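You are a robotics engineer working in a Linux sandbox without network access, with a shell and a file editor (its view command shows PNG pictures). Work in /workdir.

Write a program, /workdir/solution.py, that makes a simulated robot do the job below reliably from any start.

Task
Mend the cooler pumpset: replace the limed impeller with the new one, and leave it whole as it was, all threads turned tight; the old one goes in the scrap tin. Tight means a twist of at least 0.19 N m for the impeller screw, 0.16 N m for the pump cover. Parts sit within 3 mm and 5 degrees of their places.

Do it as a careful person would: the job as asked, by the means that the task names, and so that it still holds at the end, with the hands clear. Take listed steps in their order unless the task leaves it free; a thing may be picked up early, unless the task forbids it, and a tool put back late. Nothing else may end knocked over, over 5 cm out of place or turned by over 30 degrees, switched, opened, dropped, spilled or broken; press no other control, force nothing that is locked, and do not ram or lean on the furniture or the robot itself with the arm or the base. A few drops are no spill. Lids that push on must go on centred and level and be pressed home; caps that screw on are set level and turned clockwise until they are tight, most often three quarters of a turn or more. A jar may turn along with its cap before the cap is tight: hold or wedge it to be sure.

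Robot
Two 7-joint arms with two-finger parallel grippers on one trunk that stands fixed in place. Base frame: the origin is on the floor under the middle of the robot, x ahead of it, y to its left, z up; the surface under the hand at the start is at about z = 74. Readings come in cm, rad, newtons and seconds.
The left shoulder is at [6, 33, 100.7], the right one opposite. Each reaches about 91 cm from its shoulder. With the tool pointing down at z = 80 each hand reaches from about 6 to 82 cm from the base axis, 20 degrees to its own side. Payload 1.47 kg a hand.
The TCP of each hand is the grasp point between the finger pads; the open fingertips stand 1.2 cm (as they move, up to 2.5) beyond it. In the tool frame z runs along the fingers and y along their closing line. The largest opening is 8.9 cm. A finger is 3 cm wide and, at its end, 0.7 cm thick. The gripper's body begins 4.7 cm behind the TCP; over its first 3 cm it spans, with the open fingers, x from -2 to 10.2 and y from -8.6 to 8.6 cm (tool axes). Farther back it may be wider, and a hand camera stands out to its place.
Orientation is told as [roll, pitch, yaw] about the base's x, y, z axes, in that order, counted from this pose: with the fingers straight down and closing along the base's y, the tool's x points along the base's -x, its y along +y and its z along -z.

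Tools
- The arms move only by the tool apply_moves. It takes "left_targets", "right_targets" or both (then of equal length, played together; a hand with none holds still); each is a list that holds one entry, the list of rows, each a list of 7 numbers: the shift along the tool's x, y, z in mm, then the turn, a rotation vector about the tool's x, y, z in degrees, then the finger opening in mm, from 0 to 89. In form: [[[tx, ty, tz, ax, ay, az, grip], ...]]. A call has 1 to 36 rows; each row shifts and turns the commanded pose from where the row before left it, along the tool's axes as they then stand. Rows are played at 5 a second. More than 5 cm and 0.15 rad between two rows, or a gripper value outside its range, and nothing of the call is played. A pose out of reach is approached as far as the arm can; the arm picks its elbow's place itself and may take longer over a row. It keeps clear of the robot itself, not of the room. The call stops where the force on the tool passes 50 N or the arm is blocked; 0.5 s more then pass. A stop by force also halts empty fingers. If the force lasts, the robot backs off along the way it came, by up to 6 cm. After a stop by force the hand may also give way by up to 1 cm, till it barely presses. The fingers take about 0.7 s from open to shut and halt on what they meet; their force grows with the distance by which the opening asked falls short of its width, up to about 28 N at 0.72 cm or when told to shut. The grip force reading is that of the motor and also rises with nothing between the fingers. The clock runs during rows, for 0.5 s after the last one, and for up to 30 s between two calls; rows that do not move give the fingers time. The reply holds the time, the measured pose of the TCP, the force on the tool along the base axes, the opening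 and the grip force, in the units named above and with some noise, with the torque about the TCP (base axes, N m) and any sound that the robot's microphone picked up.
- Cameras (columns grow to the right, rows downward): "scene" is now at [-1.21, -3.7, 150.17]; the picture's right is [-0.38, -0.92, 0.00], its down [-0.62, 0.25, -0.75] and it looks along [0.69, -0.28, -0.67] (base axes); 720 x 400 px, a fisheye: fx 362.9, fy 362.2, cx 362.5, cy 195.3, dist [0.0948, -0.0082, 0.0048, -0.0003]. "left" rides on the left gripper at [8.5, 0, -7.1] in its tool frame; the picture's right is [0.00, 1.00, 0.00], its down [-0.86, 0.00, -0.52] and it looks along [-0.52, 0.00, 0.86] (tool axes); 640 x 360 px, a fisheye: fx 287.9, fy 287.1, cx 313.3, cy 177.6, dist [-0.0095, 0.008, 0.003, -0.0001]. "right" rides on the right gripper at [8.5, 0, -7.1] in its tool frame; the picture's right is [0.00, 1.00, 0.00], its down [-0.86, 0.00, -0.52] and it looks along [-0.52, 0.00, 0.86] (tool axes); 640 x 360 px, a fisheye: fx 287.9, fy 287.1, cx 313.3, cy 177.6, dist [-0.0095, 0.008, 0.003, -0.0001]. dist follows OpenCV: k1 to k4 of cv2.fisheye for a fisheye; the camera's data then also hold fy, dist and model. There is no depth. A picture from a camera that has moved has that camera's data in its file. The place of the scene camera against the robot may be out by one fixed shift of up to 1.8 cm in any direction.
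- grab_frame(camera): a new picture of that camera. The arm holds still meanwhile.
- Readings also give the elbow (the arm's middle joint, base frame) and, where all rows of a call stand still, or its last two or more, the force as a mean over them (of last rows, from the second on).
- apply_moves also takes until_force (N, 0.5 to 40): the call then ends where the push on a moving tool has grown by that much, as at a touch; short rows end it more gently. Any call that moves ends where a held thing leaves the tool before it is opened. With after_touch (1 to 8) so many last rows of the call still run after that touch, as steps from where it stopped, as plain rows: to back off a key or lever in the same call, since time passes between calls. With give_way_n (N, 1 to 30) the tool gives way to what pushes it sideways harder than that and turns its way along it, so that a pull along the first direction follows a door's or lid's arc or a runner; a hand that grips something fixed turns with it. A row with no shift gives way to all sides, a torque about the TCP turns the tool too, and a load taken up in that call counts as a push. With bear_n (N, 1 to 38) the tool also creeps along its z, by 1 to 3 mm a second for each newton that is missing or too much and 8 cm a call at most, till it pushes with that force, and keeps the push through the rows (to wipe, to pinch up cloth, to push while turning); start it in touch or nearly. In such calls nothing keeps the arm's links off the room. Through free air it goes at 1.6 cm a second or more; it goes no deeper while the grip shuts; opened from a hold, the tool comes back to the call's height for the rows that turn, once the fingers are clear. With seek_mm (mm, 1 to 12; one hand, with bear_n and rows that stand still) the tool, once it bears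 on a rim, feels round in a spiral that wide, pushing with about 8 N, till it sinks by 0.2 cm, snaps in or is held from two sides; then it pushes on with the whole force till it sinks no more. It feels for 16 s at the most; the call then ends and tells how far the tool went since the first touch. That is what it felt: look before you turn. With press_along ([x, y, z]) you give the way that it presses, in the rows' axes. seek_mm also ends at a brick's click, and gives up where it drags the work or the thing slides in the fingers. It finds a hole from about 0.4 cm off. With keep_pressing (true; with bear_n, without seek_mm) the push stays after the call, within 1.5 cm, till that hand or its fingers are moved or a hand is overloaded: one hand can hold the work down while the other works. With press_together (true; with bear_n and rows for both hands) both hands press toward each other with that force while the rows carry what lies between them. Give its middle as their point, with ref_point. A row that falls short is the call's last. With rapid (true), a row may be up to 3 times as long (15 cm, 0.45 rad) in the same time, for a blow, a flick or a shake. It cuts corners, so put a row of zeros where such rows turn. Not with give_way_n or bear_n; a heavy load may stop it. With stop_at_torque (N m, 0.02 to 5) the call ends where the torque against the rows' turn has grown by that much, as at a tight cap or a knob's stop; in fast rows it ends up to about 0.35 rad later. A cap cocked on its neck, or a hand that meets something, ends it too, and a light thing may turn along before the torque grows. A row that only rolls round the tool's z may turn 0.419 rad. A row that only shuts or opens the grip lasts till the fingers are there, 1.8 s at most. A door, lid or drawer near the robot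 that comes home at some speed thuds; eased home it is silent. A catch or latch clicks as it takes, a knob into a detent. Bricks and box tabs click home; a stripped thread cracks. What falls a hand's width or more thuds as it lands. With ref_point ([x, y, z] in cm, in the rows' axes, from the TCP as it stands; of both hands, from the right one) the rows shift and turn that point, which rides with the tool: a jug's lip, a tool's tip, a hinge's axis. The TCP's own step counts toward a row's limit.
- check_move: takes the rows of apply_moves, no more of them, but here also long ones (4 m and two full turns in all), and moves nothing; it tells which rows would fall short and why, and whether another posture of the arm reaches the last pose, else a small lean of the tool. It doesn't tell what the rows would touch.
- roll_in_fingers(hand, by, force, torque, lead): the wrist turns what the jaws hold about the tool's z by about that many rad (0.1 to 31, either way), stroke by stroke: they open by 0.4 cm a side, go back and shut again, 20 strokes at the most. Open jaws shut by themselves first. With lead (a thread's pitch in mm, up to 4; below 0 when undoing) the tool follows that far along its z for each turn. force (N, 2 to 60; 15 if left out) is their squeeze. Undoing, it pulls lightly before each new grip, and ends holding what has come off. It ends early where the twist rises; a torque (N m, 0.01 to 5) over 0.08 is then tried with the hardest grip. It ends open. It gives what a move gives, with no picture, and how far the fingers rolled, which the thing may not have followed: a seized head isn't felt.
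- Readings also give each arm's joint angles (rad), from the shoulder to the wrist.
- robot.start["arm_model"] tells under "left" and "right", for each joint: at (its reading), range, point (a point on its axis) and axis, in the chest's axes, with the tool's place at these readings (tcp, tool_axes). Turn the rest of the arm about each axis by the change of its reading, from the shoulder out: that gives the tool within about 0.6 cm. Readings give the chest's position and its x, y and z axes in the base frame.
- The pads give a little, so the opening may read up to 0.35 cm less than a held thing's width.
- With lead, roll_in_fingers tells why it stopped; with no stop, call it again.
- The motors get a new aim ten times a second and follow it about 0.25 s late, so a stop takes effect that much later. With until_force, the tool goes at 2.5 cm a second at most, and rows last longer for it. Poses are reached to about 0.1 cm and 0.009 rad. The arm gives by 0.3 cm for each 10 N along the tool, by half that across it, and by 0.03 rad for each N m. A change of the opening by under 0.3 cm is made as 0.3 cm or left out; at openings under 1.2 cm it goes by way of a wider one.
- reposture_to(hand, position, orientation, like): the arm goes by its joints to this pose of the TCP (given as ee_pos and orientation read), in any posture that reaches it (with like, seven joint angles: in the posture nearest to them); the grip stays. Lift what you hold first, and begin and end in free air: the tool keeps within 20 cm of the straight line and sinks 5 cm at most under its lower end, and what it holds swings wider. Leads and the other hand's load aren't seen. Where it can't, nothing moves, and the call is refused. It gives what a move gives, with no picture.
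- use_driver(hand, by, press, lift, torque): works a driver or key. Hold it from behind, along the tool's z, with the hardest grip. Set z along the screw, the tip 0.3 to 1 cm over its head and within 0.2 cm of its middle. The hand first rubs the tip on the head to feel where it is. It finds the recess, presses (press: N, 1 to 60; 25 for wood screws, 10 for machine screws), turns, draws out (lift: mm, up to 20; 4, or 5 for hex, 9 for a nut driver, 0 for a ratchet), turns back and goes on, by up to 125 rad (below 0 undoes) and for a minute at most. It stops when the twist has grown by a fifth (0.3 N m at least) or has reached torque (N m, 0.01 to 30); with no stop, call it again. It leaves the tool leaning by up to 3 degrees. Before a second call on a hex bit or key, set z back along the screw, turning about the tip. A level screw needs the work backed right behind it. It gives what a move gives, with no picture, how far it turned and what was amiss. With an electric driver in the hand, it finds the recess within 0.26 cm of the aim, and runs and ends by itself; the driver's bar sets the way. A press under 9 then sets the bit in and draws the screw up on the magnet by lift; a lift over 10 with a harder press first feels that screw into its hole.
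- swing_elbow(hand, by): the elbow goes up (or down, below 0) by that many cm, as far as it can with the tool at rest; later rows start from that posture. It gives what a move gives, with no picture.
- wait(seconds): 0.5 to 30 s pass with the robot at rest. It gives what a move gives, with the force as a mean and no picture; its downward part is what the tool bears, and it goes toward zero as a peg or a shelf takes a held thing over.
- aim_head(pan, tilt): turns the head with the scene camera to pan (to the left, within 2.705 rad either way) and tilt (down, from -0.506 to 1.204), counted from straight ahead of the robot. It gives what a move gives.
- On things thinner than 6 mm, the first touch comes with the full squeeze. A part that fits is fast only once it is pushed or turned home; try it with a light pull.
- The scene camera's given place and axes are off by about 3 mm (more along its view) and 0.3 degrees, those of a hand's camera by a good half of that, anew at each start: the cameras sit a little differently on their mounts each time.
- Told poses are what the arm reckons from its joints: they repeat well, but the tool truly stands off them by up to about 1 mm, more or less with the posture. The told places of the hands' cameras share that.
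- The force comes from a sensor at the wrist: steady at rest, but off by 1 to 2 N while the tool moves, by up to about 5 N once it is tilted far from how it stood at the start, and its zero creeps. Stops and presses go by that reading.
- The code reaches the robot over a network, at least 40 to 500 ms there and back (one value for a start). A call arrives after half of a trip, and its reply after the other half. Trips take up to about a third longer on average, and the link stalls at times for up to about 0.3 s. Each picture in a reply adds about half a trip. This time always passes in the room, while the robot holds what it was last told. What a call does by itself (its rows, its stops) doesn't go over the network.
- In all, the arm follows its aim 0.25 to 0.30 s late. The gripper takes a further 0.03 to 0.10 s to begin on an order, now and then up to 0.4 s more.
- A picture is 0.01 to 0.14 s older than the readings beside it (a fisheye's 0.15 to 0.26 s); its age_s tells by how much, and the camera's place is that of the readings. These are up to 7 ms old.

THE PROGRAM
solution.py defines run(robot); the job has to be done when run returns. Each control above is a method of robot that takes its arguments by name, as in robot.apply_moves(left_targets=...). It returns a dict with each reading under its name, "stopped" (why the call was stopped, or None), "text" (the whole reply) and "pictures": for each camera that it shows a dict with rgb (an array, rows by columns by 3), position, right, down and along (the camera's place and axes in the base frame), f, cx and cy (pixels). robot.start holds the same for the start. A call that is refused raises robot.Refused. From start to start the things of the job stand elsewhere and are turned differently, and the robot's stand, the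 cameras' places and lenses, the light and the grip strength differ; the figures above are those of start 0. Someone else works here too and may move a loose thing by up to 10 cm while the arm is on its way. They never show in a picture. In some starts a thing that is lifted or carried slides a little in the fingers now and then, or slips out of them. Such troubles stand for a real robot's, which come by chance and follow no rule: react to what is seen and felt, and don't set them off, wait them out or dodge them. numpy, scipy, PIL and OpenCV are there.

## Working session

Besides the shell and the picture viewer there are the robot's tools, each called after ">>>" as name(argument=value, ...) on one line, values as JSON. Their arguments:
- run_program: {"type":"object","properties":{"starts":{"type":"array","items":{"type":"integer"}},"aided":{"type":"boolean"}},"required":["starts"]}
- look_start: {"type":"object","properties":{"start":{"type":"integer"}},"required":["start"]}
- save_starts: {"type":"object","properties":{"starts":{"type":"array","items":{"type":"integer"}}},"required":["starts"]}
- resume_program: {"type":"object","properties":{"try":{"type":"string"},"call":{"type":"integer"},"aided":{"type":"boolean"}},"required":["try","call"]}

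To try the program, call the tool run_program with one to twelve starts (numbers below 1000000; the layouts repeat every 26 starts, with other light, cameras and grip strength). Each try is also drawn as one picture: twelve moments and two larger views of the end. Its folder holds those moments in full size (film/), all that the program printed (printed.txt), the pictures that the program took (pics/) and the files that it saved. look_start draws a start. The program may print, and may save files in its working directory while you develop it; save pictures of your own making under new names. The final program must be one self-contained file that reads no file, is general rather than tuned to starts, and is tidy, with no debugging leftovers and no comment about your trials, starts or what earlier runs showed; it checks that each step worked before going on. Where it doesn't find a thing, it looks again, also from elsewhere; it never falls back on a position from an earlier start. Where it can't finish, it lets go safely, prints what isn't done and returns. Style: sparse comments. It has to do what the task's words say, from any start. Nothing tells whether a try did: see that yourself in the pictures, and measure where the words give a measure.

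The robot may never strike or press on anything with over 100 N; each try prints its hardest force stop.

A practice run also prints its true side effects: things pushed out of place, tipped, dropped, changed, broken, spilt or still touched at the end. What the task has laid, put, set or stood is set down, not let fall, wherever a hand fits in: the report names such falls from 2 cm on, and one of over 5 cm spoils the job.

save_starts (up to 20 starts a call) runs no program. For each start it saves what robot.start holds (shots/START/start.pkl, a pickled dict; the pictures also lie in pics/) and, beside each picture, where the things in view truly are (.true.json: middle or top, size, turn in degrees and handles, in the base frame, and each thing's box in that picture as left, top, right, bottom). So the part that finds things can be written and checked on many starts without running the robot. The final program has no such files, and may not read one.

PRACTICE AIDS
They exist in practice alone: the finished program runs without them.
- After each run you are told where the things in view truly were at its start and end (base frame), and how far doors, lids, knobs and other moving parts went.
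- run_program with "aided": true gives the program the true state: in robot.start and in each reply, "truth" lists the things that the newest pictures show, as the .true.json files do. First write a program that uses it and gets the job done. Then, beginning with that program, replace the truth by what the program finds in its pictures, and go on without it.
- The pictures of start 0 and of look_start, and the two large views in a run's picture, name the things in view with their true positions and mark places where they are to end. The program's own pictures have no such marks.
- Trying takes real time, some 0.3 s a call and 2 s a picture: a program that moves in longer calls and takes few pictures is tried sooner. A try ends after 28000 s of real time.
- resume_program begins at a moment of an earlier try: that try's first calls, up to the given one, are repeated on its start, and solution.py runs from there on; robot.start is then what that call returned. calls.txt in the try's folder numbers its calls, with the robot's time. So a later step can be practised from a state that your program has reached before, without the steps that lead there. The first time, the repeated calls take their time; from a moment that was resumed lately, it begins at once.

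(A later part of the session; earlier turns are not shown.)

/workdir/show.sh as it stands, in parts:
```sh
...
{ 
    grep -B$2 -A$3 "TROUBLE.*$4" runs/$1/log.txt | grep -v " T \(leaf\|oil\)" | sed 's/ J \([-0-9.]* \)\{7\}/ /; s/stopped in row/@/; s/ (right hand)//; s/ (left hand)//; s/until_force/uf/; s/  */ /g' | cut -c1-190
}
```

```bash
cd /workdir && cat src/d_hands.py
```

```text
class Handling(Bench):
    """Picking things up, putting them down, and getting back what has fallen."""
    PITCHES = (-70, 35)

    def plan_grip(self, arm, part, turn):
        """The cost and pose of the best grip from above; with a turn, the hand is upright and can turn so far."""
        low, high = arm.yaws(part.at)
        yaws = np.arange(low - 15, high - turn - 44, 15)
        if part is self.driver:
            yaws = [low - 15 + (self.flats - turn - low + 15) % 180]
        options = []
        for pitch in [0] if turn else [0, 8, -8, 16, -16, 24, -24, 32, -32]:
            for yaw in yaws:
                poses = [pitched(yaw + some, pitch).placing(2.5 * UP, part.at + (part.grip - 2.5) * UP)
                         for some in np.arange(0, turn + 1, 45)]
                if arm.stretch(poses[0]) <= arm.SAFE_REACH:
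                    room = min(self.room(pose, part.width + 2.0, part) for pose in poses)
                    cost = abs(pitch) / 16 + 2 * max(2.5 - room, 0) + abs(yaw + turn - high + 60) / 600
                    if room > -0.3:
                        options.append((cost + arm.misgiving(poses[0]) / 4, poses[0]))
        return min(options, key=lambda option: option[0], default=(np.inf, None))

    def shut(self, arm, part, *moves):
        arm.go(*moves, 0.0)
        if not arm.holds(part.width):
            arm.release()
            raise part.lose(arm.pose.beyond(part.grip - part.middle), f'the fingers missed the {part.name}')

    def rock(self, arm):
        """Rocks a gripped part in its hole; returns the middle between the places where it holds the hand back."""
        start, ends = replace(arm.aim, p=arm.pose.p), []
        for side in (0.5, -0.5):
            arm.go(replace(start, p=start.p + side * start.axes[:, 1]), None)
            ends.append(arm.pose.p)
        arm.go(start)
        log('rock', start.p, *ends)
        return np.mean(ends, 0)

    def centre(self, arm, part, pose):
        """Grips twice, a quarter turn apart, which centres a loose part in the hand and the hand on a fast one."""
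        moves = []
        for turn in (90, 0):
            self.shut(arm, part, *moves)
            closing, middle = pose.axes[:, 1], self.rock(arm) if part is self.driver else arm.pose.p
            pose = replace(pose, p=pose.p + closing * ((middle - pose.p) @ closing), yaw=pose.yaw + turn)
            moves = [part.width + 1.4, replace(arm.aim, yaw=pose.yaw), pose, None]
        if part is self.driver:
            self.shut(arm, part, *moves)
        return pose

    def hold(self, arm, part, pose):
        arm.load, part.state = Load(part, pose, pose.beyond(2.5) - (part.grip - 2.5) * UP), 'held'

    def take(self, arm, part, centred=True):
        for _ in range(4):
            pose = self.plan_grip(arm, part, 90 * centred)[1]
            log('plan', part.name, pose)
            if pose is None:
                raise Trouble(f'there is no room to grip the {part.name}')
            arm.opening = part.width + 2.2
            self.travel(arm, pose.raised(max(6.0, 10.0 - part.grip)))
            before = part.at
            if self.sight(arm, part):
                break
        else:
            raise Trouble(f'the {part.name} does not stay in its place')
        pose = replace(pose, p=pose.p + part.at - before)
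        if part is self.driver:
            pose.yaw += (self.flats - pose.yaw + 45) % 90 - 45
        arm.go(pose.raised(part.height - part.grip + 3.5), step=2.0)
        if arm.lower(pose, force=5.0, step=0.5) > 0.4:
            raise part.lose(part.at + part.middle * UP, f'the fingers met something above the {part.name}')
        if centred:
            pose = self.centre(arm, part, pose)
        else:
            self.shut(arm, part)
        self.hold(arm, part, pose)

    def grips_across(self, part, foot, axis):
        """Ways to grip a fallen part round its body, with their cost; those that can turn it upright are cheap."""
        middle, depth = foot + part.middle * axis, part.middle * axis[2] + part.sink(axis[2]) - 0.15
        pitches = range(self.PITCHES[0], 31, 5)
        if part is self.screw:
            pitches, depth = range(self.PITCHES[0], 1, 5), min(depth, 0.55)
        for arm, skew, pitch in product(self.arms, range(0, 360, 30 if part.height < 4 else 180), pitches):
            # The lowest corner of the fingers goes down to whatever the part lies on.
            level, steep = abs(heading(pitch)[:2]) + 1e-6
            inward = min(0.45 if part is self.screw else 1.5, 0.5 * depth / steep)
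            offset = np.array([(1.5 - inward) * (1 if pitch > 0 else -1), 0,
                               tip_reach(2 * part.radius) - min(2.0, (depth - inward * steep) / level)])
            low, high = arm.yaws(middle)
            yaw = low - 15 + (np.degrees(np.arctan2(axis[1], axis[0])) + skew - low + 15) % 360
            pose = pitched(yaw, pitch).placing(offset, middle)
            if yaw > high + 15 or arm.stretch(pose.raised(2.0)) > arm.SAFE_REACH:
                continue
            load, room = Load(part, pose, foot, axis), self.room(pose, 2 * part.radius + 2.0, part)
            cost = self.tilt_left(load) / 15
            if not self.rights(arm, load):
                # A screw that is laid down with its head too low falls back onto it.
                cost = 5 + cost / 2 + 5 * load.skew + 4 * (part is self.screw and self.tilt_left(load) > 78)
            if room > -0.1:
                cost += 4 * max(1.5 - room, 0) + arm.strain(pose) / 2 + abs(pitch) / 40 + 0.5 * arm.parked
                yield cost, arm, pose

    def come_over(self, arm, pose, part, least, step=4.0):
        """Goes to above the pose, and no lower than where the hand still has plenty of room."""
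        heights, opening = least + np.arange(0, 22, 2), max(arm.opening, arm.width * bool(arm.load))
        height = next((one for one in heights if self.room(pose.raised(one), opening, part) > 2.5), heights[-1])
        self.travel(arm, pose.raised(height), step)

    def come_down(self, arm, pose, part, least):
        """Goes down beside a fallen part by feel; returns how far above the pose it ends."""
        self.come_over(arm, pose, part, least)
        return arm.lower(pose, force=3.0, step=0.3, short=0.4 * part.radius)

    def shoves(self, part, foot, axis):
        """Ways to push a part into the open with the shut fingertips: cost, arm, first pose and stroke."""
        body, middle = part.hull(foot, axis), foot + part.middle * axis
        floor, top = max(body[:, 2].min(), self.ground(middle, middle[2], part)), body[:, 2].max()
        snug = min(self.clearance(body, part).min(), 0.0) - 0.3
        tilts = np.vstack([np.zeros(3), 14 * circle(6), 27 * circle(8), 40 * circle(8)])
        for way, length, aside, rise in product(circle(16), (3, 7, 12), (0, 0.9, -0.9), (0.9, 2.5)):
            behind = np.max((middle - body) @ way) + 1.3 + 0.35 * (top - floor - rise)
            tip = np.append(middle[:2], floor + rise) - behind * way + aside * np.cross(UP, way)
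            lane, end = np.linspace(0, (length + 1) * way, 6), middle + length * way
            if (tip[2] > top - 0.4 or self.clearance(body + lane[:, None], part).min() < snug
                    or self.clearance(tip + lane + UP, part).min() < 1.0):
                continue
            gain = min(self.gaps(end, part), 8) + min(apart(end, self.pump), 16) / 4 - abs(end[0] - 54) / 6 - length / 8
            across = np.degrees(np.arctan2(way[1], way[0])) + 90
            for arm, half_turn, tilt in product(self.arms, (0, 180), tilts):
                low, high = arm.yaws(tip)
                pose = Pose(tip, low + (across + half_turn - low) % 360, tilt).placing(tip_reach(0) * UP, tip)
                ends = [pose.raised(2.0), replace(pose, p=pose.p + lane[-1]).raised(2.0)]
                if pose.yaw < high and max(map(arm.stretch, ends)) <= arm.SAFE_REACH:
                    room = self.room(pose, 0.0, part, lane)
                    if room > 0.2:
                        cost = 4 * max(1.2 - room, 0) + np.linalg.norm(tilt) / 25 + abs(aside) + rise / 2
                        yield cost + max(map(arm.strain, ends)) + 0.5 * arm.parked - gain, arm, pose, lane[-1]

    def shove(self, part, foot, axis):
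        """Pushes a part out of a tight place, or moves a neighbour away; returns whether there was a way to."""
        part.state, part.at = 'lost', foot + part.middle * axis
        cost, arm, pose, stroke = min(self.shoves(part, foot, axis), key=lambda way: way[0], default=[np.inf] * 4)
        log('shove', part.name, np.degrees(np.arccos(axis[2])), cost, pose, stroke)
        for other in (self.strainer, self.cover, self.old, self.new):
            if cost > -2 and other.state == 'laid' and apart(other.at, part.at) < other.radius + part.radius + 5:
                if min(self.plan_grip(one, other, 0)[0] for one in self.arms) < 6:
                    self.shift(other)
                    return True
        if np.isinf(cost):
            return False
        arm.opening = 0.0
        if self.come_down(arm, pose, part, part.hull(foot, axis)[:, 2].max() - pose.p[2] + 5.0) < 0.5:
            start = arm.aim.raised(max(arm.z - pose.p[2], 0))
            arm.go(replace(start, p=start.p + stroke), step=0.5, until_force=8)
            part.at = part.at + (arm.aim.p - start.p) * [1, 1, 0] - unit(stroke)
            arm.go(arm.aim.toward(start, min(0.4 / (apart(arm.aim.p, start.p) + 1e-9), 1)))
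        arm.mishaps.append(pose)
        arm.go(arm.within_reach(arm.aim.raised(7.0)), step=1.0)
        return True

    def take_across(self, arm, pose, part, foot, axis):
        arm.opening = min(2 * part.radius + 2.0, 8.9)
        gap = self.come_down(arm, pose, part, part.radius + 3.5)
        if gap > 0.6 * part.radius:
            raise arm.held_up(f'the fingers met something above the fallen {part.name}')
        arm.go(arm.aim.raised(0.15 * (gap > 0.1)), 0.0)
        if not 1.0 < arm.width / part.radius < 2.4:
            arm.release()
            raise arm.held_up(f'the fingers missed the fallen {part.name}')
        arm.load, part.at = Load(part, replace(pose, p=arm.pose.p), foot, axis), None

    def tilt_left(self, load):
        return abs(load.slant + np.clip(-load.slant, *self.PITCHES))

    def hole(self, part):
        """Where a part that cannot stand by itself is kept: in its block, or in the limed impeller's bore."""
        if part is self.screw:
            return self.old.at + (part.seat - self.old.seat) * UP
        return self.holster if part is self.driver else None

    def rights(self, arm, load):
        """Whether the hand can lean so far that the part goes into its hole, or comes upright when it is let go."""
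        part, hole = load.part, self.hole(load.part)
        if load.skew > 0.2 or hole is not None and apart(hole, arm.shoulder) > 76:
            return False
        bears = {self.driver: 3, self.screw: 15}.get(part, 0.7 * np.degrees(np.arctan2(part.radius, part.middle)))
        return self.tilt_left(load) < bears

    def plan_put(self, arm, spot, upright=True):
        """The pose that stands the load on the spot, or lays it so that a leaning hand can come at it."""
        part, slant = arm.load.part, arm.load.slant
        pitch = np.clip(np.sign(slant) * (0 if upright else 60 if part is self.screw else 90) - slant, *self.PITCHES)
        foot = spot + part.sink(np.cos(np.radians(slant + pitch))) * UP * (abs(slant + pitch) > 1)
        low, high = arm.yaws(spot)
        yaws = np.clip(arm.load.yaw + np.arange(-360, 361, 15), low - 15, high - 45)

        def cost(yaw, lean):
            pose = pitched(yaw, lean).placing(arm.load.foot, foot)
            room = self.room(pose, arm.width + 1.6, part)
            return (2 * max(2.5 - room, 0) + 20 * max(-room, 0) * (lean == pitch) + abs(yaw - arm.load.yaw) / 300
                    + abs(lean) / 60 * (arm.strain(pose) + max(abs(arm.stretch(pose.raised(3.0)) - 53) - 8, 0))
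                    + arm.misgiving(pose) / 4)

        leans = [pitch] if upright else [pitch, pitch, *self.PITCHES]
        yaw = min(yaws, key=lambda one: sum(cost(one, lean) for lean in leans))
        return pitched(yaw, pitch).placing(arm.load.foot, foot)

    def let_go(self, arm, spot):
        part = arm.load.part
        part.turned += arm.aim.yaw - arm.load.yaw
        if part.state == 'held':
            part.state, part.at = 'laid', spot
        else:
            part.at = arm.aim.beyond(1.0)
        arm.release(arm.within_reach(arm.aim.raised(max(part.height - part.grip + 4.0, 3.0))))

    def put(self, arm, spot, upright=True):
        part = arm.load.part
        pose = arm.within_reach(self.plan_put(arm, spot, upright))
        self.come_over(arm, pose, part, 3.0, step=3.0)
        arm.lower(pose, force=2.5, step=0.3, past=1.5, short=0.5)
        log('put', part.name, spot, arm.z - pose.p[2])
        self.let_go(arm, spot)

    def sink(self, arm, goal, force):
        """Pushes the load on down its hole, stirring it where it catches; returns how high it stays."""
        part = arm.load.part
        for stir in (0.12, 0.2, 0.28, 0) if part is self.driver else (0,):
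            gap = arm.lower(goal, force=1.5 * force, step=0.15, past=0.5, short=0.3 * part.entry)
            log('sink', gap)
            if gap < 0.3 * part.entry or not stir:
                return gap
            ring = [replace(arm.aim, p=arm.aim.p + shift) for shift in stir * circle(16)]
            arm.go(*ring, ring[0], arm.aim, bear_n=force, press_along=(-UP @ goal.axes).tolist())
            goal = arm.aim.raised(goal.p[2] - arm.z)

    def put_in_hole(self, arm, foot):
        """Slides the load down a hole, feeling about for it if need be; returns whether it went in."""
        part = arm.load.part
        pose, force = self.plan_put(arm, foot), max(1.3 * part.entry, 2.5)
        self.travel(arm, pose.raised(part.entry + 2.0), step=3.0)
        rings = [0.35 * ring * circle(max(6 * ring, 1)) for ring in range(4 if part is self.driver else 2)]
        for shift in np.vstack(rings):
            trial, over = replace(pose, p=pose.p + shift), max(arm.z - pose.p[2], part.entry) + 0.5
            if shift.any():
                arm.go(arm.aim.raised(pose.p[2] + over - arm.aim.p[2]), trial.raised(over))
            gap = arm.lower(trial, force=force, step=0.15, short=0.3 * part.entry)
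            if gap > 0.3 * part.entry and part is self.driver and abs(arm.load.slant) < 1 and not shift.any():
                arm.go(None, None, None, bear_n=5, seek_mm=5)
                gap = arm.z - pose.p[2]
                trial = arm.aim.raised(-gap)
            log('hole', part.name, shift, gap)
            if gap < part.entry - 0.65 and self.sink(arm, trial, force) < 0.7 * part.entry:
                self.let_go(arm, foot)
                if part is self.screw:
                    part.state, part.at = 'riding', foot
                return True
        return False

    def put_away(self, arm):
        part = arm.load.part
        upright = self.rights(arm, arm.load)
        if part in (self.driver, self.screw):
            if upright and self.put_in_hole(arm, self.hole(part)):
                return
            part.state, part.at, upright = 'lost', None, False
        if part is self.driver and arm is self.left:
            spot = self.free_spot(self.arms, gap=14.0)
        elif part.state == 'lost':
            spot = self.free_spot([arm], gap=15.0)
        elif part in (self.strainer, self.cover) and arm is self.worker:
            spot = self.free_spot([arm], alone=True)
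        else:
            spot = self.free_spot([arm, self.worker] + [self.left] * (part is self.old))
        self.put(arm, spot, upright)

    def shift(self, part):
        """Moves an upright part to where there is room round it."""
        arm = min(self.arms, key=lambda one: self.plan_grip(one, part, 0)[0] + (one is not self.worker))
        if self.plan_grip(arm, part, 0)[0] > 8 and self.shove(part, part.at, UP):
            self.retrieve(part)
        else:
            part.state = 'laid'
            self.take(arm, part, centred=False)
            self.put_away(arm)

    def recover(self, part):
        """Takes a lost part one move nearer to standing in a known place."""
        if part is self.tin:
            at, score = part.fit(self.overview(), BENCH, TABLE)
            if score > 0.3:
                part.state, part.at = 'laid', at
            return
        foot, axis = self.find(part)
        off_seat = np.linalg.norm(foot + part.height / 2 * (axis - UP) - self.seat(part))
        if part is self.driver and axis[2] > 0.95 and apart(foot, self.holster) < 2:
            proud = foot[2] - self.holster[2]
            part.state, part.at = 'laid', self.holster + proud * (proud > 1.5) * UP
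        elif part.seat and abs(axis[2]) > 0.9 and off_seat < 1.3:
            part.state = 'fitted'
        elif axis[2] < 0.99 or part in (self.driver, self.screw):
            grips = self.grips_across(part, foot, axis)
            cost, arm, pose = min(grips, key=lambda grip: grip[0], default=(np.inf, None, None))
            log('across', part.name, np.degrees(np.arccos(axis[2])), cost, pose, pose and Load(part, pose, foot, axis).slant, pose and Load(part, pose, foot, axis).skew)
            if cost > 17 and self.shove(part, foot, axis):
                return
            if pose is None:
                raise Trouble(f'there is no room to get at the {part.name}')
            self.take_across(arm, pose, part, foot, axis)
            self.put_away(arm)
        else:
            part.state, part.at = 'laid', foot + part.middle * (axis - UP)
            if part.at[2] < TABLE + 0.8:
                part.at[2] = TABLE
            else:
                self.shift(part)

    def retrieve(self, part):
        for _ in range(5):
            if part.state == 'lost':
                self.recover(part)
        if part.state == 'lost':
            raise Trouble(f'the {part.name} does not come upright')

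    def empty_hands(self):
        for arm in self.arms:
            if arm.load and arm.load.part.state != 'fitted':
                self.put_away(arm)
            elif arm.opening == 0 and arm.width > 0.3:
                arm.release()

    def clear_up(self):
        self.empty_hands()
        for part in self.parts:
            if part is not self.screw:
                self.retrieve(part)
```

```bash
cd /workdir && cat src/e_job.py; cat src/t_drive.py
```

```text
class Job(Handling):
    """The steps of the repair. Each may leave a part in the hand, and each can be begun again after trouble."""

    def over_seat(self, part, height=0.0, below_top_yaw=0.0):
        yaw = self.worker.yaws(self.pump)[1] - below_top_yaw
        return Pose(self.seat(part) + (part.grip + height) * UP, yaw)

    def hover(self, part, below_top_yaw):
        self.worker.opening = part.width + 1.6
        self.travel(self.worker, self.over_seat(part, part.height - part.grip + 4.4, below_top_yaw))

    def feel_top(self, part):
        """How far the part stands proud of its seat, felt with the shut fingertips."""
        arm = self.worker
        pose = Pose(self.seat(part) + (part.height + 2.44) * UP, arm.aim.yaw)
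        arm.go(pose.raised(1.0), None, 0.0, step=2.0)
        proud = arm.lower(pose, force=2.0, step=0.12, past=0.8, short=part.rest + 0.2)
        arm.go(pose.raised(proud + 0.6))
        log('top', part.name, proud)
        if not -0.35 < proud < part.rest + 0.3:
            raise part.lose(self.seat(part) + part.middle * UP, f'the {part.name} does not sit on the pump')
        return proud

    def pinch(self, arm, pose):
        """Sets the fingertips down on the screw's flange and shuts them on its low head."""
        gap = arm.lower(pose, force=2.0, step=0.08, past=0.35, short=0.3)
        if arm.go(arm.aim.raised(-0.05), 0.0, empty=True):
            arm.go(0.0)
        return gap

    def regrip(self, part, height, below_top_yaw):
        """Takes a new hold of a part on the pump; returns how high it stands."""
        arm, pose = self.worker, self.over_seat(part, height, below_top_yaw)
        if part is self.screw:
            lifted = replace(arm.aim, p=pose.p + 0.3 * UP)
            arm.go(1.35, lifted, replace(lifted, yaw=pose.yaw), None)
            height += self.pinch(arm, pose)
            log('screw height', height)
            return height
        moves = [part.width + 1.2, replace(arm.aim, yaw=pose.yaw)]
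        if arm.z > pose.p[2] + 0.6:
            arm.go(*moves)
            moves = []
            if arm.lower(pose, force=5.0, step=0.5) > 0.4:
                raise part.lose(self.seat(part) + part.middle * UP, f'the fingers met something above the {part.name}')
        self.shut(arm, part, *moves, pose, None)
        return height

    def stroke(self, part, angle, **options):
        """Turns the gripped part along its thread, clockwise if the angle is positive."""
        arm, start = self.worker, self.worker.aim
        goal = replace(start.raised(-part.thread * angle / 360), yaw=start.yaw - angle)
        stopped = arm.go(goal, empty=True, **options)
        return start.yaw - arm.pose.yaw, stopped

    def is_free(self, part):
        """Whether the gripped part follows a light pull."""
        arm = self.worker
        if not arm.holds(part.width):
            return False
        arm.go(arm.aim.raised(0.22), None, None, empty=True)
        if arm.read('force')[2] < -2.2 or not arm.holds(part.width):
            return False
        return not arm.go(arm.aim.raised(0.3), step=0.1, until_force=2.5) and arm.holds(part.width)

    def unscrew(self, part):
        """Turns the part back with the fingers; returns whether it came free."""
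        self.hover(part, 300)
        height = max(self.feel_top(part), 0)
        for count in range(12):
            height = self.regrip(part, height, 300)
            if count >= 3 and height < 0.15:
                break
            turned = -self.stroke(part, -300)[0] * self.worker.holds(part.width)
            height = min(height + turned / 360 * part.thread, part.rest)
            if height > 0.8 * part.rest and self.is_free(part):
                return True
        return False

    def lift_off(self, part, force):
        arm = self.worker
        self.hold(arm, part, arm.aim)
        clear = arm.within_reach(self.over_seat(part, part.entry + 0.2, arm.yaws(self.pump)[1] - arm.aim.yaw))
        if all(arm.go(clear, step=0.3, until_force=force) for _ in range(3)):
            part.state = 'fitted'
            raise Trouble(f'the {part.name} does not come off')
        self.put_away(arm)

    def insert(self, part):
        """Lowers the held part onto the pump, as far as it goes by itself."""
        arm, pose = self.worker, self.over_seat(part, part.rest)
        if part is self.strainer:
            # It goes back turned as it came off.
            pose.yaw -= min((pose.yaw - arm.load.yaw + part.turned + 15) % 360 - 15, 300)
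        self.travel(arm, pose.raised(part.entry - part.rest + 1.5), step=3.0)
        gap = arm.lower(pose, force=2.5, step=0.08 * part.entry, past=0.9)
        log('insert', part.name, gap)
        if gap > 0.2 * part.entry:
            arm.go(None, None, None, bear_n=5, seek_mm=4)
            gap = arm.z - pose.p[2]
            log('seek', gap)
        if gap > 0.3 * part.entry:
            raise part.lose(None, f'the {part.name} does not go into its place')
        part.state = 'fitted'

    def set_on(self, part):
        """Ends with the part resting on the pump and the fingers round it."""
        if part.state == 'fitted':
            self.hover(part, 0)
            self.regrip(part, part.rest, 0)
            return
        if self.plan_grip(self.worker, part, 90)[0] > 3.2:
            self.shift(part)
        self.take(self.worker, part)
        self.insert(part)

    def drive(self, angle, **options):
        """Works the screwdriver on the screw; returns whether it turned so far or, with a torque, came tight."""
        arm, part = self.right, self.driver
        self.take(arm, part)
        if arm.width > 3.27:
            self.flats += 90
            self.let_go(arm, self.holster)
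            self.take(arm, part)
        self.holster = np.append(arm.aim.p[:2], self.holster[2])
        arm.go(arm.within_reach(arm.aim.raised(part.entry + 0.7)), step=1.0)
        recess = self.seat(self.screw) + (self.screw.height - 0.2) * UP
        for short in (0.0, 0.15, 0.0, 0.25):
            aim = recess - short * heading(arm.bearing(recess))
            pose = arm.within_reach(Pose(aim + part.grip * UP, arm.yaws(aim)[1]), 63.3)
            over = [pose.placing((part.grip + height) * UP, aim) for height in (3.4, 0.85)]
            self.travel(arm, over[0], step=3.0)
            early = arm.lower(over[1], force=3.0, step=0.4, short=0.15)
            if early > 1.0:
                raise Trouble('the screwdriver has slid in the fingers')
            arm.go(pose.placing((part.grip + 0.85 + (early + 0.6) * (early > 0.15)) * UP, aim), None, None)
            reply = self.link.call('use_driver', hand=arm.name, by=np.radians(angle), press=10, lift=4, **options)
            arm.resync()
            arm.check_load()
            why = reply['stopped'] or ''
            log('tip', arm.pose.beyond(part.grip) - self.seat(self.screw))
            if apart(arm.pose.beyond(part.grip), recess) < 0.45:
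                if 'twist' in why or 'torque' in why if options else not why:
                    return True
        return False

    def survey(self):
        views = self.overview()
        wanted = {self.strainer: self.strainer.seat, self.driver: 0.76, self.new: 0.0, self.tin: 0.0}
        for part, height in wanted.items():
            at, score = part.fit(views, BENCH, TABLE + height)
            log('survey', part.name, at, score)
            if score > 0.3:
                part.at = at
        for part in wanted:
            if part.at is None:
                raise Trouble(f'the {part.name} is not to be seen')
        self.pump = self.strainer.at - self.strainer.seat * UP
        self.holster = self.driver.at
        self.worker = self.left if self.pump[1] > 2.0 else self.right

    def locate_pump(self):
        arm, part = self.worker, self.strainer
        part.at, arm.opening = self.seat(part), part.width + 2.6
        self.travel(arm, self.over_seat(part, 3.5, 90))
        self.sight(arm, part)
        self.pump = part.at - part.seat * UP
        self.pump[2] += self.feel_top(part)
        for _ in range(3):
            pose = self.over_seat(part, 0, 90)
            arm.go(part.width + 2.0, replace(arm.aim, yaw=pose.yaw))
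            if arm.lower(pose, force=5.0, step=0.5) > 0.4:
                raise Trouble('the fingers met something above the strainer')
            self.pump[:2] = self.centre(arm, part, pose).p[:2]
            log('pump', self.pump)
            if apart(self.pump, pose.p) < 0.2:
                break

    def remove_strainer(self):
        if self.strainer.state == 'fitted':
            if apart(self.worker.aim.p, self.pump) > 0.5 or self.worker.opening == 0:
                self.hover(self.strainer, 0)
            self.regrip(self.strainer, 0, 0)
            self.lift_off(self.strainer, 40)

    def remove_cover(self):
        if self.cover.state == 'fitted':
            if not self.unscrew(self.cover):
                raise Trouble('the cover does not come undone')
            self.lift_off(self.cover, 10)

    def loosen_screw(self):
        if not self.drive(-140):
            raise Trouble('the screwdriver does not turn the screw')

    def remove_impeller(self):
        """The screw is undone with the fingers, and then rides off loose in the impeller's bore."""
        arm, part = self.worker, self.old
        if part.state != 'fitted':
            return
        self.record()
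        if self.screw.state == 'lost':
            self.hover(part, 0)
        elif self.unscrew(self.screw):
            resting = replace(self.over_seat(self.screw, self.screw.rest), yaw=arm.aim.yaw)
            arm.lower(resting, force=2.0, step=0.08, past=0.1)
        else:
            arm.release()
            self.loosen_screw()
            raise Trouble('the screw was still too tight for the fingers')
        self.regrip(part, 0, 0)
        self.screw.state, self.screw.at = 'riding', None
        self.lift_off(part, 10)

    def fit_impeller(self):
        self.set_on(self.new)
        self.worker.release()
        if self.feel_top(self.new) > 0.15:
            raise self.new.lose(self.seat(self.new), 'the new impeller stands proud')

    def pick_screw(self):
        arm, part = self.worker, self.screw
        if self.plan_grip(arm, self.old, 90)[0] > 3.2:
            self.shift(self.old)
        for _ in range(4):
            pose, stood = self.plan_grip(arm, self.old, 90)[1], self.old.at
            if pose is None:
                raise Trouble('the screw is out of reach')
            arm.opening = 2.2
            self.travel(arm, pose.raised(6.0))
            if self.sight(arm, self.old):
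                break
        if apart(stood, self.old.at) < 0.3:
            self.old.at = stood
        pose = replace(pose, p=self.hole(part) + part.grip * UP)
        arm.go(pose.raised(1.5), step=2.0)
        arm.lower(pose.raised(0.15), force=3.0, step=0.3)
        pose.yaw += 90
        arm.go(0.9, 2.2, replace(arm.aim, yaw=pose.yaw), 0.9, 1.28, pose.raised(0.25), None)
        self.pinch(arm, pose)
        if arm.width < 0.3:
            raise part.lose(part.at, 'the screw is no longer in the limed impeller')
        if not arm.holds(part.width):
            raise Trouble('the fingers missed the screw')
        self.hold(arm, part, pose)

    def fit_screw(self):
        arm, part = self.worker, self.screw
        if part.state == 'lost':
            seen = self.old.fit(self.look_round(self.old), around(self.old.at, 12.0), TABLE)[0]
            self.old.at = seen if apart(seen, self.old.at) > 0.5 else self.old.at
            self.retrieve(part)
        if part.state == 'fitted':
            self.hover(part, 0)
            height = self.regrip(part, max(self.feel_top(part), 0), 0)
        else:
            self.pick_screw()
            try:
                arm.go(arm.aim.raised(1.8), step=0.5)
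                self.insert(part)
            except Trouble:
                # A screw that slips over a bore is felt for there first.
                for state, place in (('riding', self.old.at), ('fitted', self.pump)):
                    if not arm.load and apart(part.at, place) < 4.0:
                        part.state = state
                raise
            arm.go(arm.aim.raised(-0.05))
            arm.load, height = None, part.rest
        for _ in range(10):
            turned, stopped = self.stroke(part, 300, stop_at_torque=0.08)
            height = max(height - part.thread * turned / 360, 0)
            if stopped and height < 0.1:
                break
            height = self.regrip(part, height, 0)
        arm.release()
        if self.feel_top(part) > 0.15:
            raise Trouble('the screw has not run in')

    def tighten_screw(self):
        if not self.drive(720, torque=0.38):
            raise Trouble('the screw did not come tight')

    def is_tight(self, part, twist):
        """Turns the gripped part on in small steps; returns whether it resists with this twist, read at rest."""
        for _ in range(12):
            self.stroke(part, 1.0)
            log('twist', self.worker.read('torque')[2])
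            if self.worker.read('torque')[2] > twist:
                return True
        return False

    def fit_cover(self):
        part = self.cover
        self.set_on(part)
        done = 0.0
        for _ in range(8):
            angle, pace = (217, 23.5) if done < 600 else (140, 4.0)
            turned, stopped = self.stroke(part, angle, roll=pace, stop_at_torque=0.28)
            done += turned
            tight = stopped and self.is_tight(part, 0.26)
            if tight:
                break
            self.regrip(part, max(part.rest - part.thread * done / 360, 0), 0)
        log('cover', done)
        self.worker.release()
        if self.feel_top(part) > 0.12 or not tight:
            self.remove_cover()
            raise Trouble('the cover did not run down tight')

    def fit_strainer(self):
        arm, part = self.worker, self.strainer
        self.set_on(part)
        arm.go(arm.aim.raised(-3.4), step=0.15, until_force=36)
        arm.resync()
        if self.is_free(part):
            raise Trouble('the strainer has not snapped on')
        arm.release()
        if self.feel_top(part) > 0.12:
            raise Trouble('the strainer stands proud')

    def scrap_old(self):
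        part = self.old
        arm = min(self.arms, key=lambda one: apart(one.shoulder, self.tin.at))
        if self.plan_grip(arm, part, 0)[0] > 3.2 and apart(part.at, self.tin.at) > 7:
            self.shift(part)
        self.take(arm, part, centred=False)
        for _ in range(4):
            self.travel(arm, self.plan_put(arm, self.tin.at).raised(9.0), step=3.0)
            if self.sight(arm, self.tin):
                break
        self.put(arm, self.tin.at + 0.4 * UP)
        self.travel(arm, Pose(part.at + 13 * UP, arm.aim.yaw))
        self.sight(arm, self.tin)
        self.sight(arm, part)
        if apart(part.at, self.tin.at) > 4.0:
            raise Trouble('the limed impeller is not in the tin')

    def stand_back(self):
        self.empty_hands()
        for arm in self.arms:
            self.park(arm)

    def attempt(self, step):
        """Does a step, getting back whatever has fallen before each new try; returns whether it was done."""
        for _ in range(12):
            try:
                self.clear_up()
                log('STEP', step.__name__)
                step()
            except Trouble as trouble:
                print(f'Trouble: {trouble}.')
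                log('TROUBLE', trouble)
            else:
                self.left.mishaps, self.right.mishaps = [], []
                return True
        return False

    def give_up(self):
        if self.holster is None:
            return
        for _ in range(3):
            with suppress(Trouble):
                self.stand_back()
                return


def run(robot):
    job = Job(robot)
    steps = [job.survey, job.locate_pump, job.remove_strainer, job.remove_cover, job.loosen_screw,
             job.remove_impeller, job.fit_impeller, job.fit_screw, job.tighten_screw, job.fit_cover,
             job.fit_strainer, job.scrap_old, job.stand_back]
    while steps and job.attempt(steps[0]):
        del steps[0]
    if steps:
        job.give_up()
        print('Not done:', ', '.join(step.__name__.replace('_', ' ') for step in steps))
    else:
        print('The pumpset is mended, and the limed impeller is in the scrap tin.')


def run(robot):
    job = Job(robot)
    for step in (job.survey, job.locate_pump, job.remove_strainer, job.remove_cover):
        job.attempt(step)
    while job.link.last['clock'] < 560:
        for step in (job.loosen_screw, job.tighten_screw):
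            job.attempt(step)
    job.attempt(job.stand_back)
```

```bash
cd /workdir && for d in runs/029_* runs/030_* runs/031_* runs/032_* runs/033_*; do n=$(grep -c . $d/printed.txt); echo "$d: $(grep -v mended $d/printed.txt | sed 's/Trouble: the //' | sort | uniq -c | tr '\n' ';' | sed 's/  */ /g')"; done | cut -c1-230
```

```text
runs/029_start390:  1 fingers missed the screw.;
runs/029_start391: 
runs/029_start392:  1 fingers missed the cover.;
runs/029_start393:  1 screw was still too tight for the fingers.; 1 strainer does not go into its place.;
runs/029_start394: 
runs/029_start395: 
runs/029_start396: 
runs/029_start397: 
runs/029_start398:  1 fingers missed the screwdriver.; 1 screwdriver is not where it was.;
runs/029_start399: 
runs/029_start400:  1 scrap tin is not where it was.;
runs/029_start401:  1 fingers missed the screwdriver.; 1 strainer does not go into its place.; 1 strainer slipped out of the fingers.;
runs/030_start402:  1 screw does not sit on the pump.; 1 screw slipped out of the fingers.;
runs/030_start403:  1 limed impeller slipped out of the fingers.;
runs/030_start404: 
runs/030_start405:  1 screw was still too tight for the fingers.;
runs/030_start406: 
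runs/030_start407: 
runs/030_start408: 
runs/030_start409: 
runs/030_start410: 
runs/030_start411: 
runs/030_start412: 
runs/030_start413:  1 fingers met something above the fallen screw.; 1 screw is no longer in the limed impeller.;
runs/031_start414:  1 screw has not run in.;
runs/031_start415: 
runs/031_start416: 
runs/031_start417:  1 screw did not come tight.; 1 screw was still too tight for the fingers.; 1 screwdriver has slid in the fingers.; 1 screwdriver is not where it was.;
runs/031_start418:  1 screwdriver does not turn the screw.;
runs/031_start419:  1 fingers missed the cover.;
runs/031_start420:  1 screw was still too tight for the fingers.;
runs/031_start421: 
runs/031_start422:  1 screw was still too tight for the fingers.; 1 screwdriver has slid in the fingers.;
runs/031_start423:  1 screw was still too tight for the fingers.;
runs/031_start424:  1 screwdriver does not turn the screw.;
runs/031_start425:  1 fingers missed the cover.;
runs/032_start414: 
runs/032_start417:  1 new impeller slipped out of the fingers.;
runs/032_start419: 
runs/032_start425: 
runs/033_start395: 
runs/033_start401:  1 screwdriver has slid in the fingers.; 1 screwdriver slipped out of the fingers.;
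runs/033_start405: 
runs/033_start407:  3 screwdriver slipped out of the fingers.;
runs/033_start417:  1 fingers missed the screwdriver.; 1 screwdriver does not turn the screw.; 1 screwdriver has slid in the fingers.; 1 screwdriver slipped out of the fingers.;
runs/033_start418: 
runs/033_start420: 
runs/033_start422: 
runs/033_start423: 
runs/033_start424: 
```

```bash
cd /workdir && grep -H "held thing left" runs/02[5-9]_*/log.txt runs/03*/log.txt | sed 's/ J \([-0-9.]* \)\{7\}/ /; s/stopped in row/@/; s/ (right hand)//; s/ (left hand)//; s/  */ /g' | cut -c1-200 | head -80
```

```text
runs/026_start365/log.txt:411 t1228.1 R r28 [48.21, 7.25, 82.8] [ -7.6 20.3 -90.9] F [0.5, -0.3, -0.4] Tz 0.02 w 0.0 @ 11: the held thing left the tool
runs/026_start368/log.txt:66 t193.8 R r22 [66.02, -2.57, 100.68] [ 0.6 -0.5 -18.8] F [0.1, -0.1, 0.1] Tz 0.0 w 0.0 @ 18: the held thing left the tool heard: thud
runs/026_start376/log.txt:81 t212.1 R r30 [42.09, 9.59, 82.2] [ 3.8 -7.5 -69.8] F [0.3, -0.7, -0.4] Tz 0.0 w 0.0 @ 6: the held thing left the tool
runs/026_start378/log.txt:110 t274.2 R r23 [35.71, 11.36, 81.64] [ 0.1 2.6 -51.3] F [0.2, -0.1, -0.1] Tz 0.01 w 0.0 @ 20: the held thing left the tool stops so far: 1, the hardest at 56 N
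runs/026_start378/log.txt:319 t860.1 R r17 [59.86, -37.64, 83.75] [ -2.9 3.4 -111.5] F [-0.2, -0.6, 0.2] Tz 0.01 w 0.0 @ 6: the held thing left the tool stops so far: 1, the hardest at 56 N
runs/026_start378/log.txt:348 t922.5 R r17 [58.99, -38.34, 82.88] [ -2.1 3. -110. ] F [0.0, -0.9, 0.4] Tz 0.01 w 0.0 @ 5: the held thing left the tool stops so far: 1, the hardest at 56 N
runs/027_start364/log.txt:80 t194.6 R r11 [67.47, -22.21, 89.0] [ 0. -0.1 -53.6] F [0.3, -0.2, -0.1] Tz -0.01 w 0.0 @ 11: the held thing left the tool
runs/027_start364/log.txt:415 t1128.0 R r36 [76.49, -2.62, 86.86] [ 0.8 16.7 -133.5] F [-0.5, 0.7, -0.7] Tz -0.03 w 0.0 @ 4: the held thing left the tool stops so far: 1, the hardest at 128 N
runs/027_start364/log.txt:449 t1225.0 R r19 [60.73, -38.24, 85.17] [ -2.1 -22.1 -101. ] F [0.9, 0.9, -1.3] Tz -0.04 w 0.0 @ 6: the held thing left the tool stops so far: 1, the hardest at 128 N
runs/027_start368/log.txt:253 t686.8 R r21 [51.61, -11.52, 81.92] [ 1.4 -11.4 -77.6] F [0.6, -0.5, -0.1] Tz 0.0 w 0.0 @ 17: the held thing left the tool
runs/027_start376/log.txt:107 t255.3 R r31 [48.06, -20.74, 82.98] [-12. 35. -84.8] F [0.5, 0.5, 0.2] Tz 0.07 w 0.0 @ 15: the held thing left the tool
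runs/027_start378/log.txt:331 t624.5 R r36 {'until_force': 2.5} [67.75, -31.91, 86.72] [ 0. -11.6 93.7] F [-0.2, -0.8, 0.3] Tz 0.01 w 0.0 @ 8: the held thing left the tool stops so far: 1, the hardest
runs/029_start396/log.txt:134 t421.6 R r2 [52.01, 4.07, 79.56] [ 0.3 -0.1 -51.2] F [0.2, -0.1, 1.0] Tz 0.0 w 0.89 @ 2: the held thing left the tool
runs/029_start397/log.txt:144 t392.4 R r2 [64.99, -10.03, 94.66] [ 0. 0.2 -9. ] F [0.5, 0.8, 0.6] Tz 0.01 w 1.56 @ 1: the held thing left the tool
runs/029_start398/log.txt:160 t440.6 R r2 [65.01, -5.03, 94.46] [ 0.2 -0.1 -4.5] F [0.2, -0.6, 0.2] Tz 0.02 w 1.48 @ 2: the held thing left the tool
runs/029_start401/log.txt:26 t59.8 R r24 [56.21, -27.52, 87.15] [ 0. 0. -83.8] F [-0.2, -0.2, 0.3] Tz -0.01 w 0.0 @ 19: the held thing left the tool
runs/030_start402/log.txt:139 t426.5 R r17 [65.05, -4.89, 98.62] [ 0.3 0.3 -4.5] F [-0.1, 0.2, -0.2] Tz 0.0 w 0.0 @ 15: the held thing left the tool heard: thud
runs/030_start403/log.txt:243 t669.4 L r14 [54.21, 5.32, 82.78] [ 0.2 0.1 -120.5] F [-0.5, 0.6, 0.2] Tz 0.0 w 0.0 @ 5: the held thing left the tool
runs/030_start404/log.txt:148 t450.1 R r2 [65.07, -4.95, 94.53] [-0.1 -0.2 -4.4] F [0.2, 0.2, 1.4] Tz 0.0 w 1.4 @ 2: the held thing left the tool
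runs/032_start417/log.txt:119 t368.8 R r24 [51.21, -20.69, 82.61] [ -0.4 -0.1 -75.2] F [0.1, 0.0, -0.4] Tz 0.0 w 0.0 @ 6: the held thing left the tool
runs/033_start401/log.txt:166 t483.8 R r18 [66.19, -17.53, 100.52] [ 0.1 0. -29. ] F [0.3, -0.4, 0.5] Tz 0.0 w 0.0 @ 13: the held thing left the tool heard: thud
runs/033_start407/log.txt:95 t242.1 R r18 [71.23, -23.06, 99.52] [ -0.1 0.2 -35.5] F [-0.1, 0.0, 0.3] Tz 0.01 w 0.0 @ 13: the held thing left the tool heard: thud
runs/033_start407/log.txt:164 t451.3 R r36 [40.93, 14.18, 81.7] [ 0.1 12.7 -63.6] F [-0.2, 0.1, 0.2] Tz 0.0 w 0.51 @ 36: the held thing left the tool
runs/033_start407/log.txt:553 t1192.8 R r35 [40.79, 14.85, 81.03] [ -0.3 -22.2 -65.7] F [-0.4, 0.1, -0.2] Tz 0.02 w 0.19 @ 34: the held thing left the tool
runs/033_start417/log.txt:152 t537.3 R r19 [66.2, -17.76, 100.58] [ 0. 0.1 -30.8] F [0.6, 0.2, -0.3] Tz 0.0 w 0.0 @ 14: the held thing left the tool heard: thud
```

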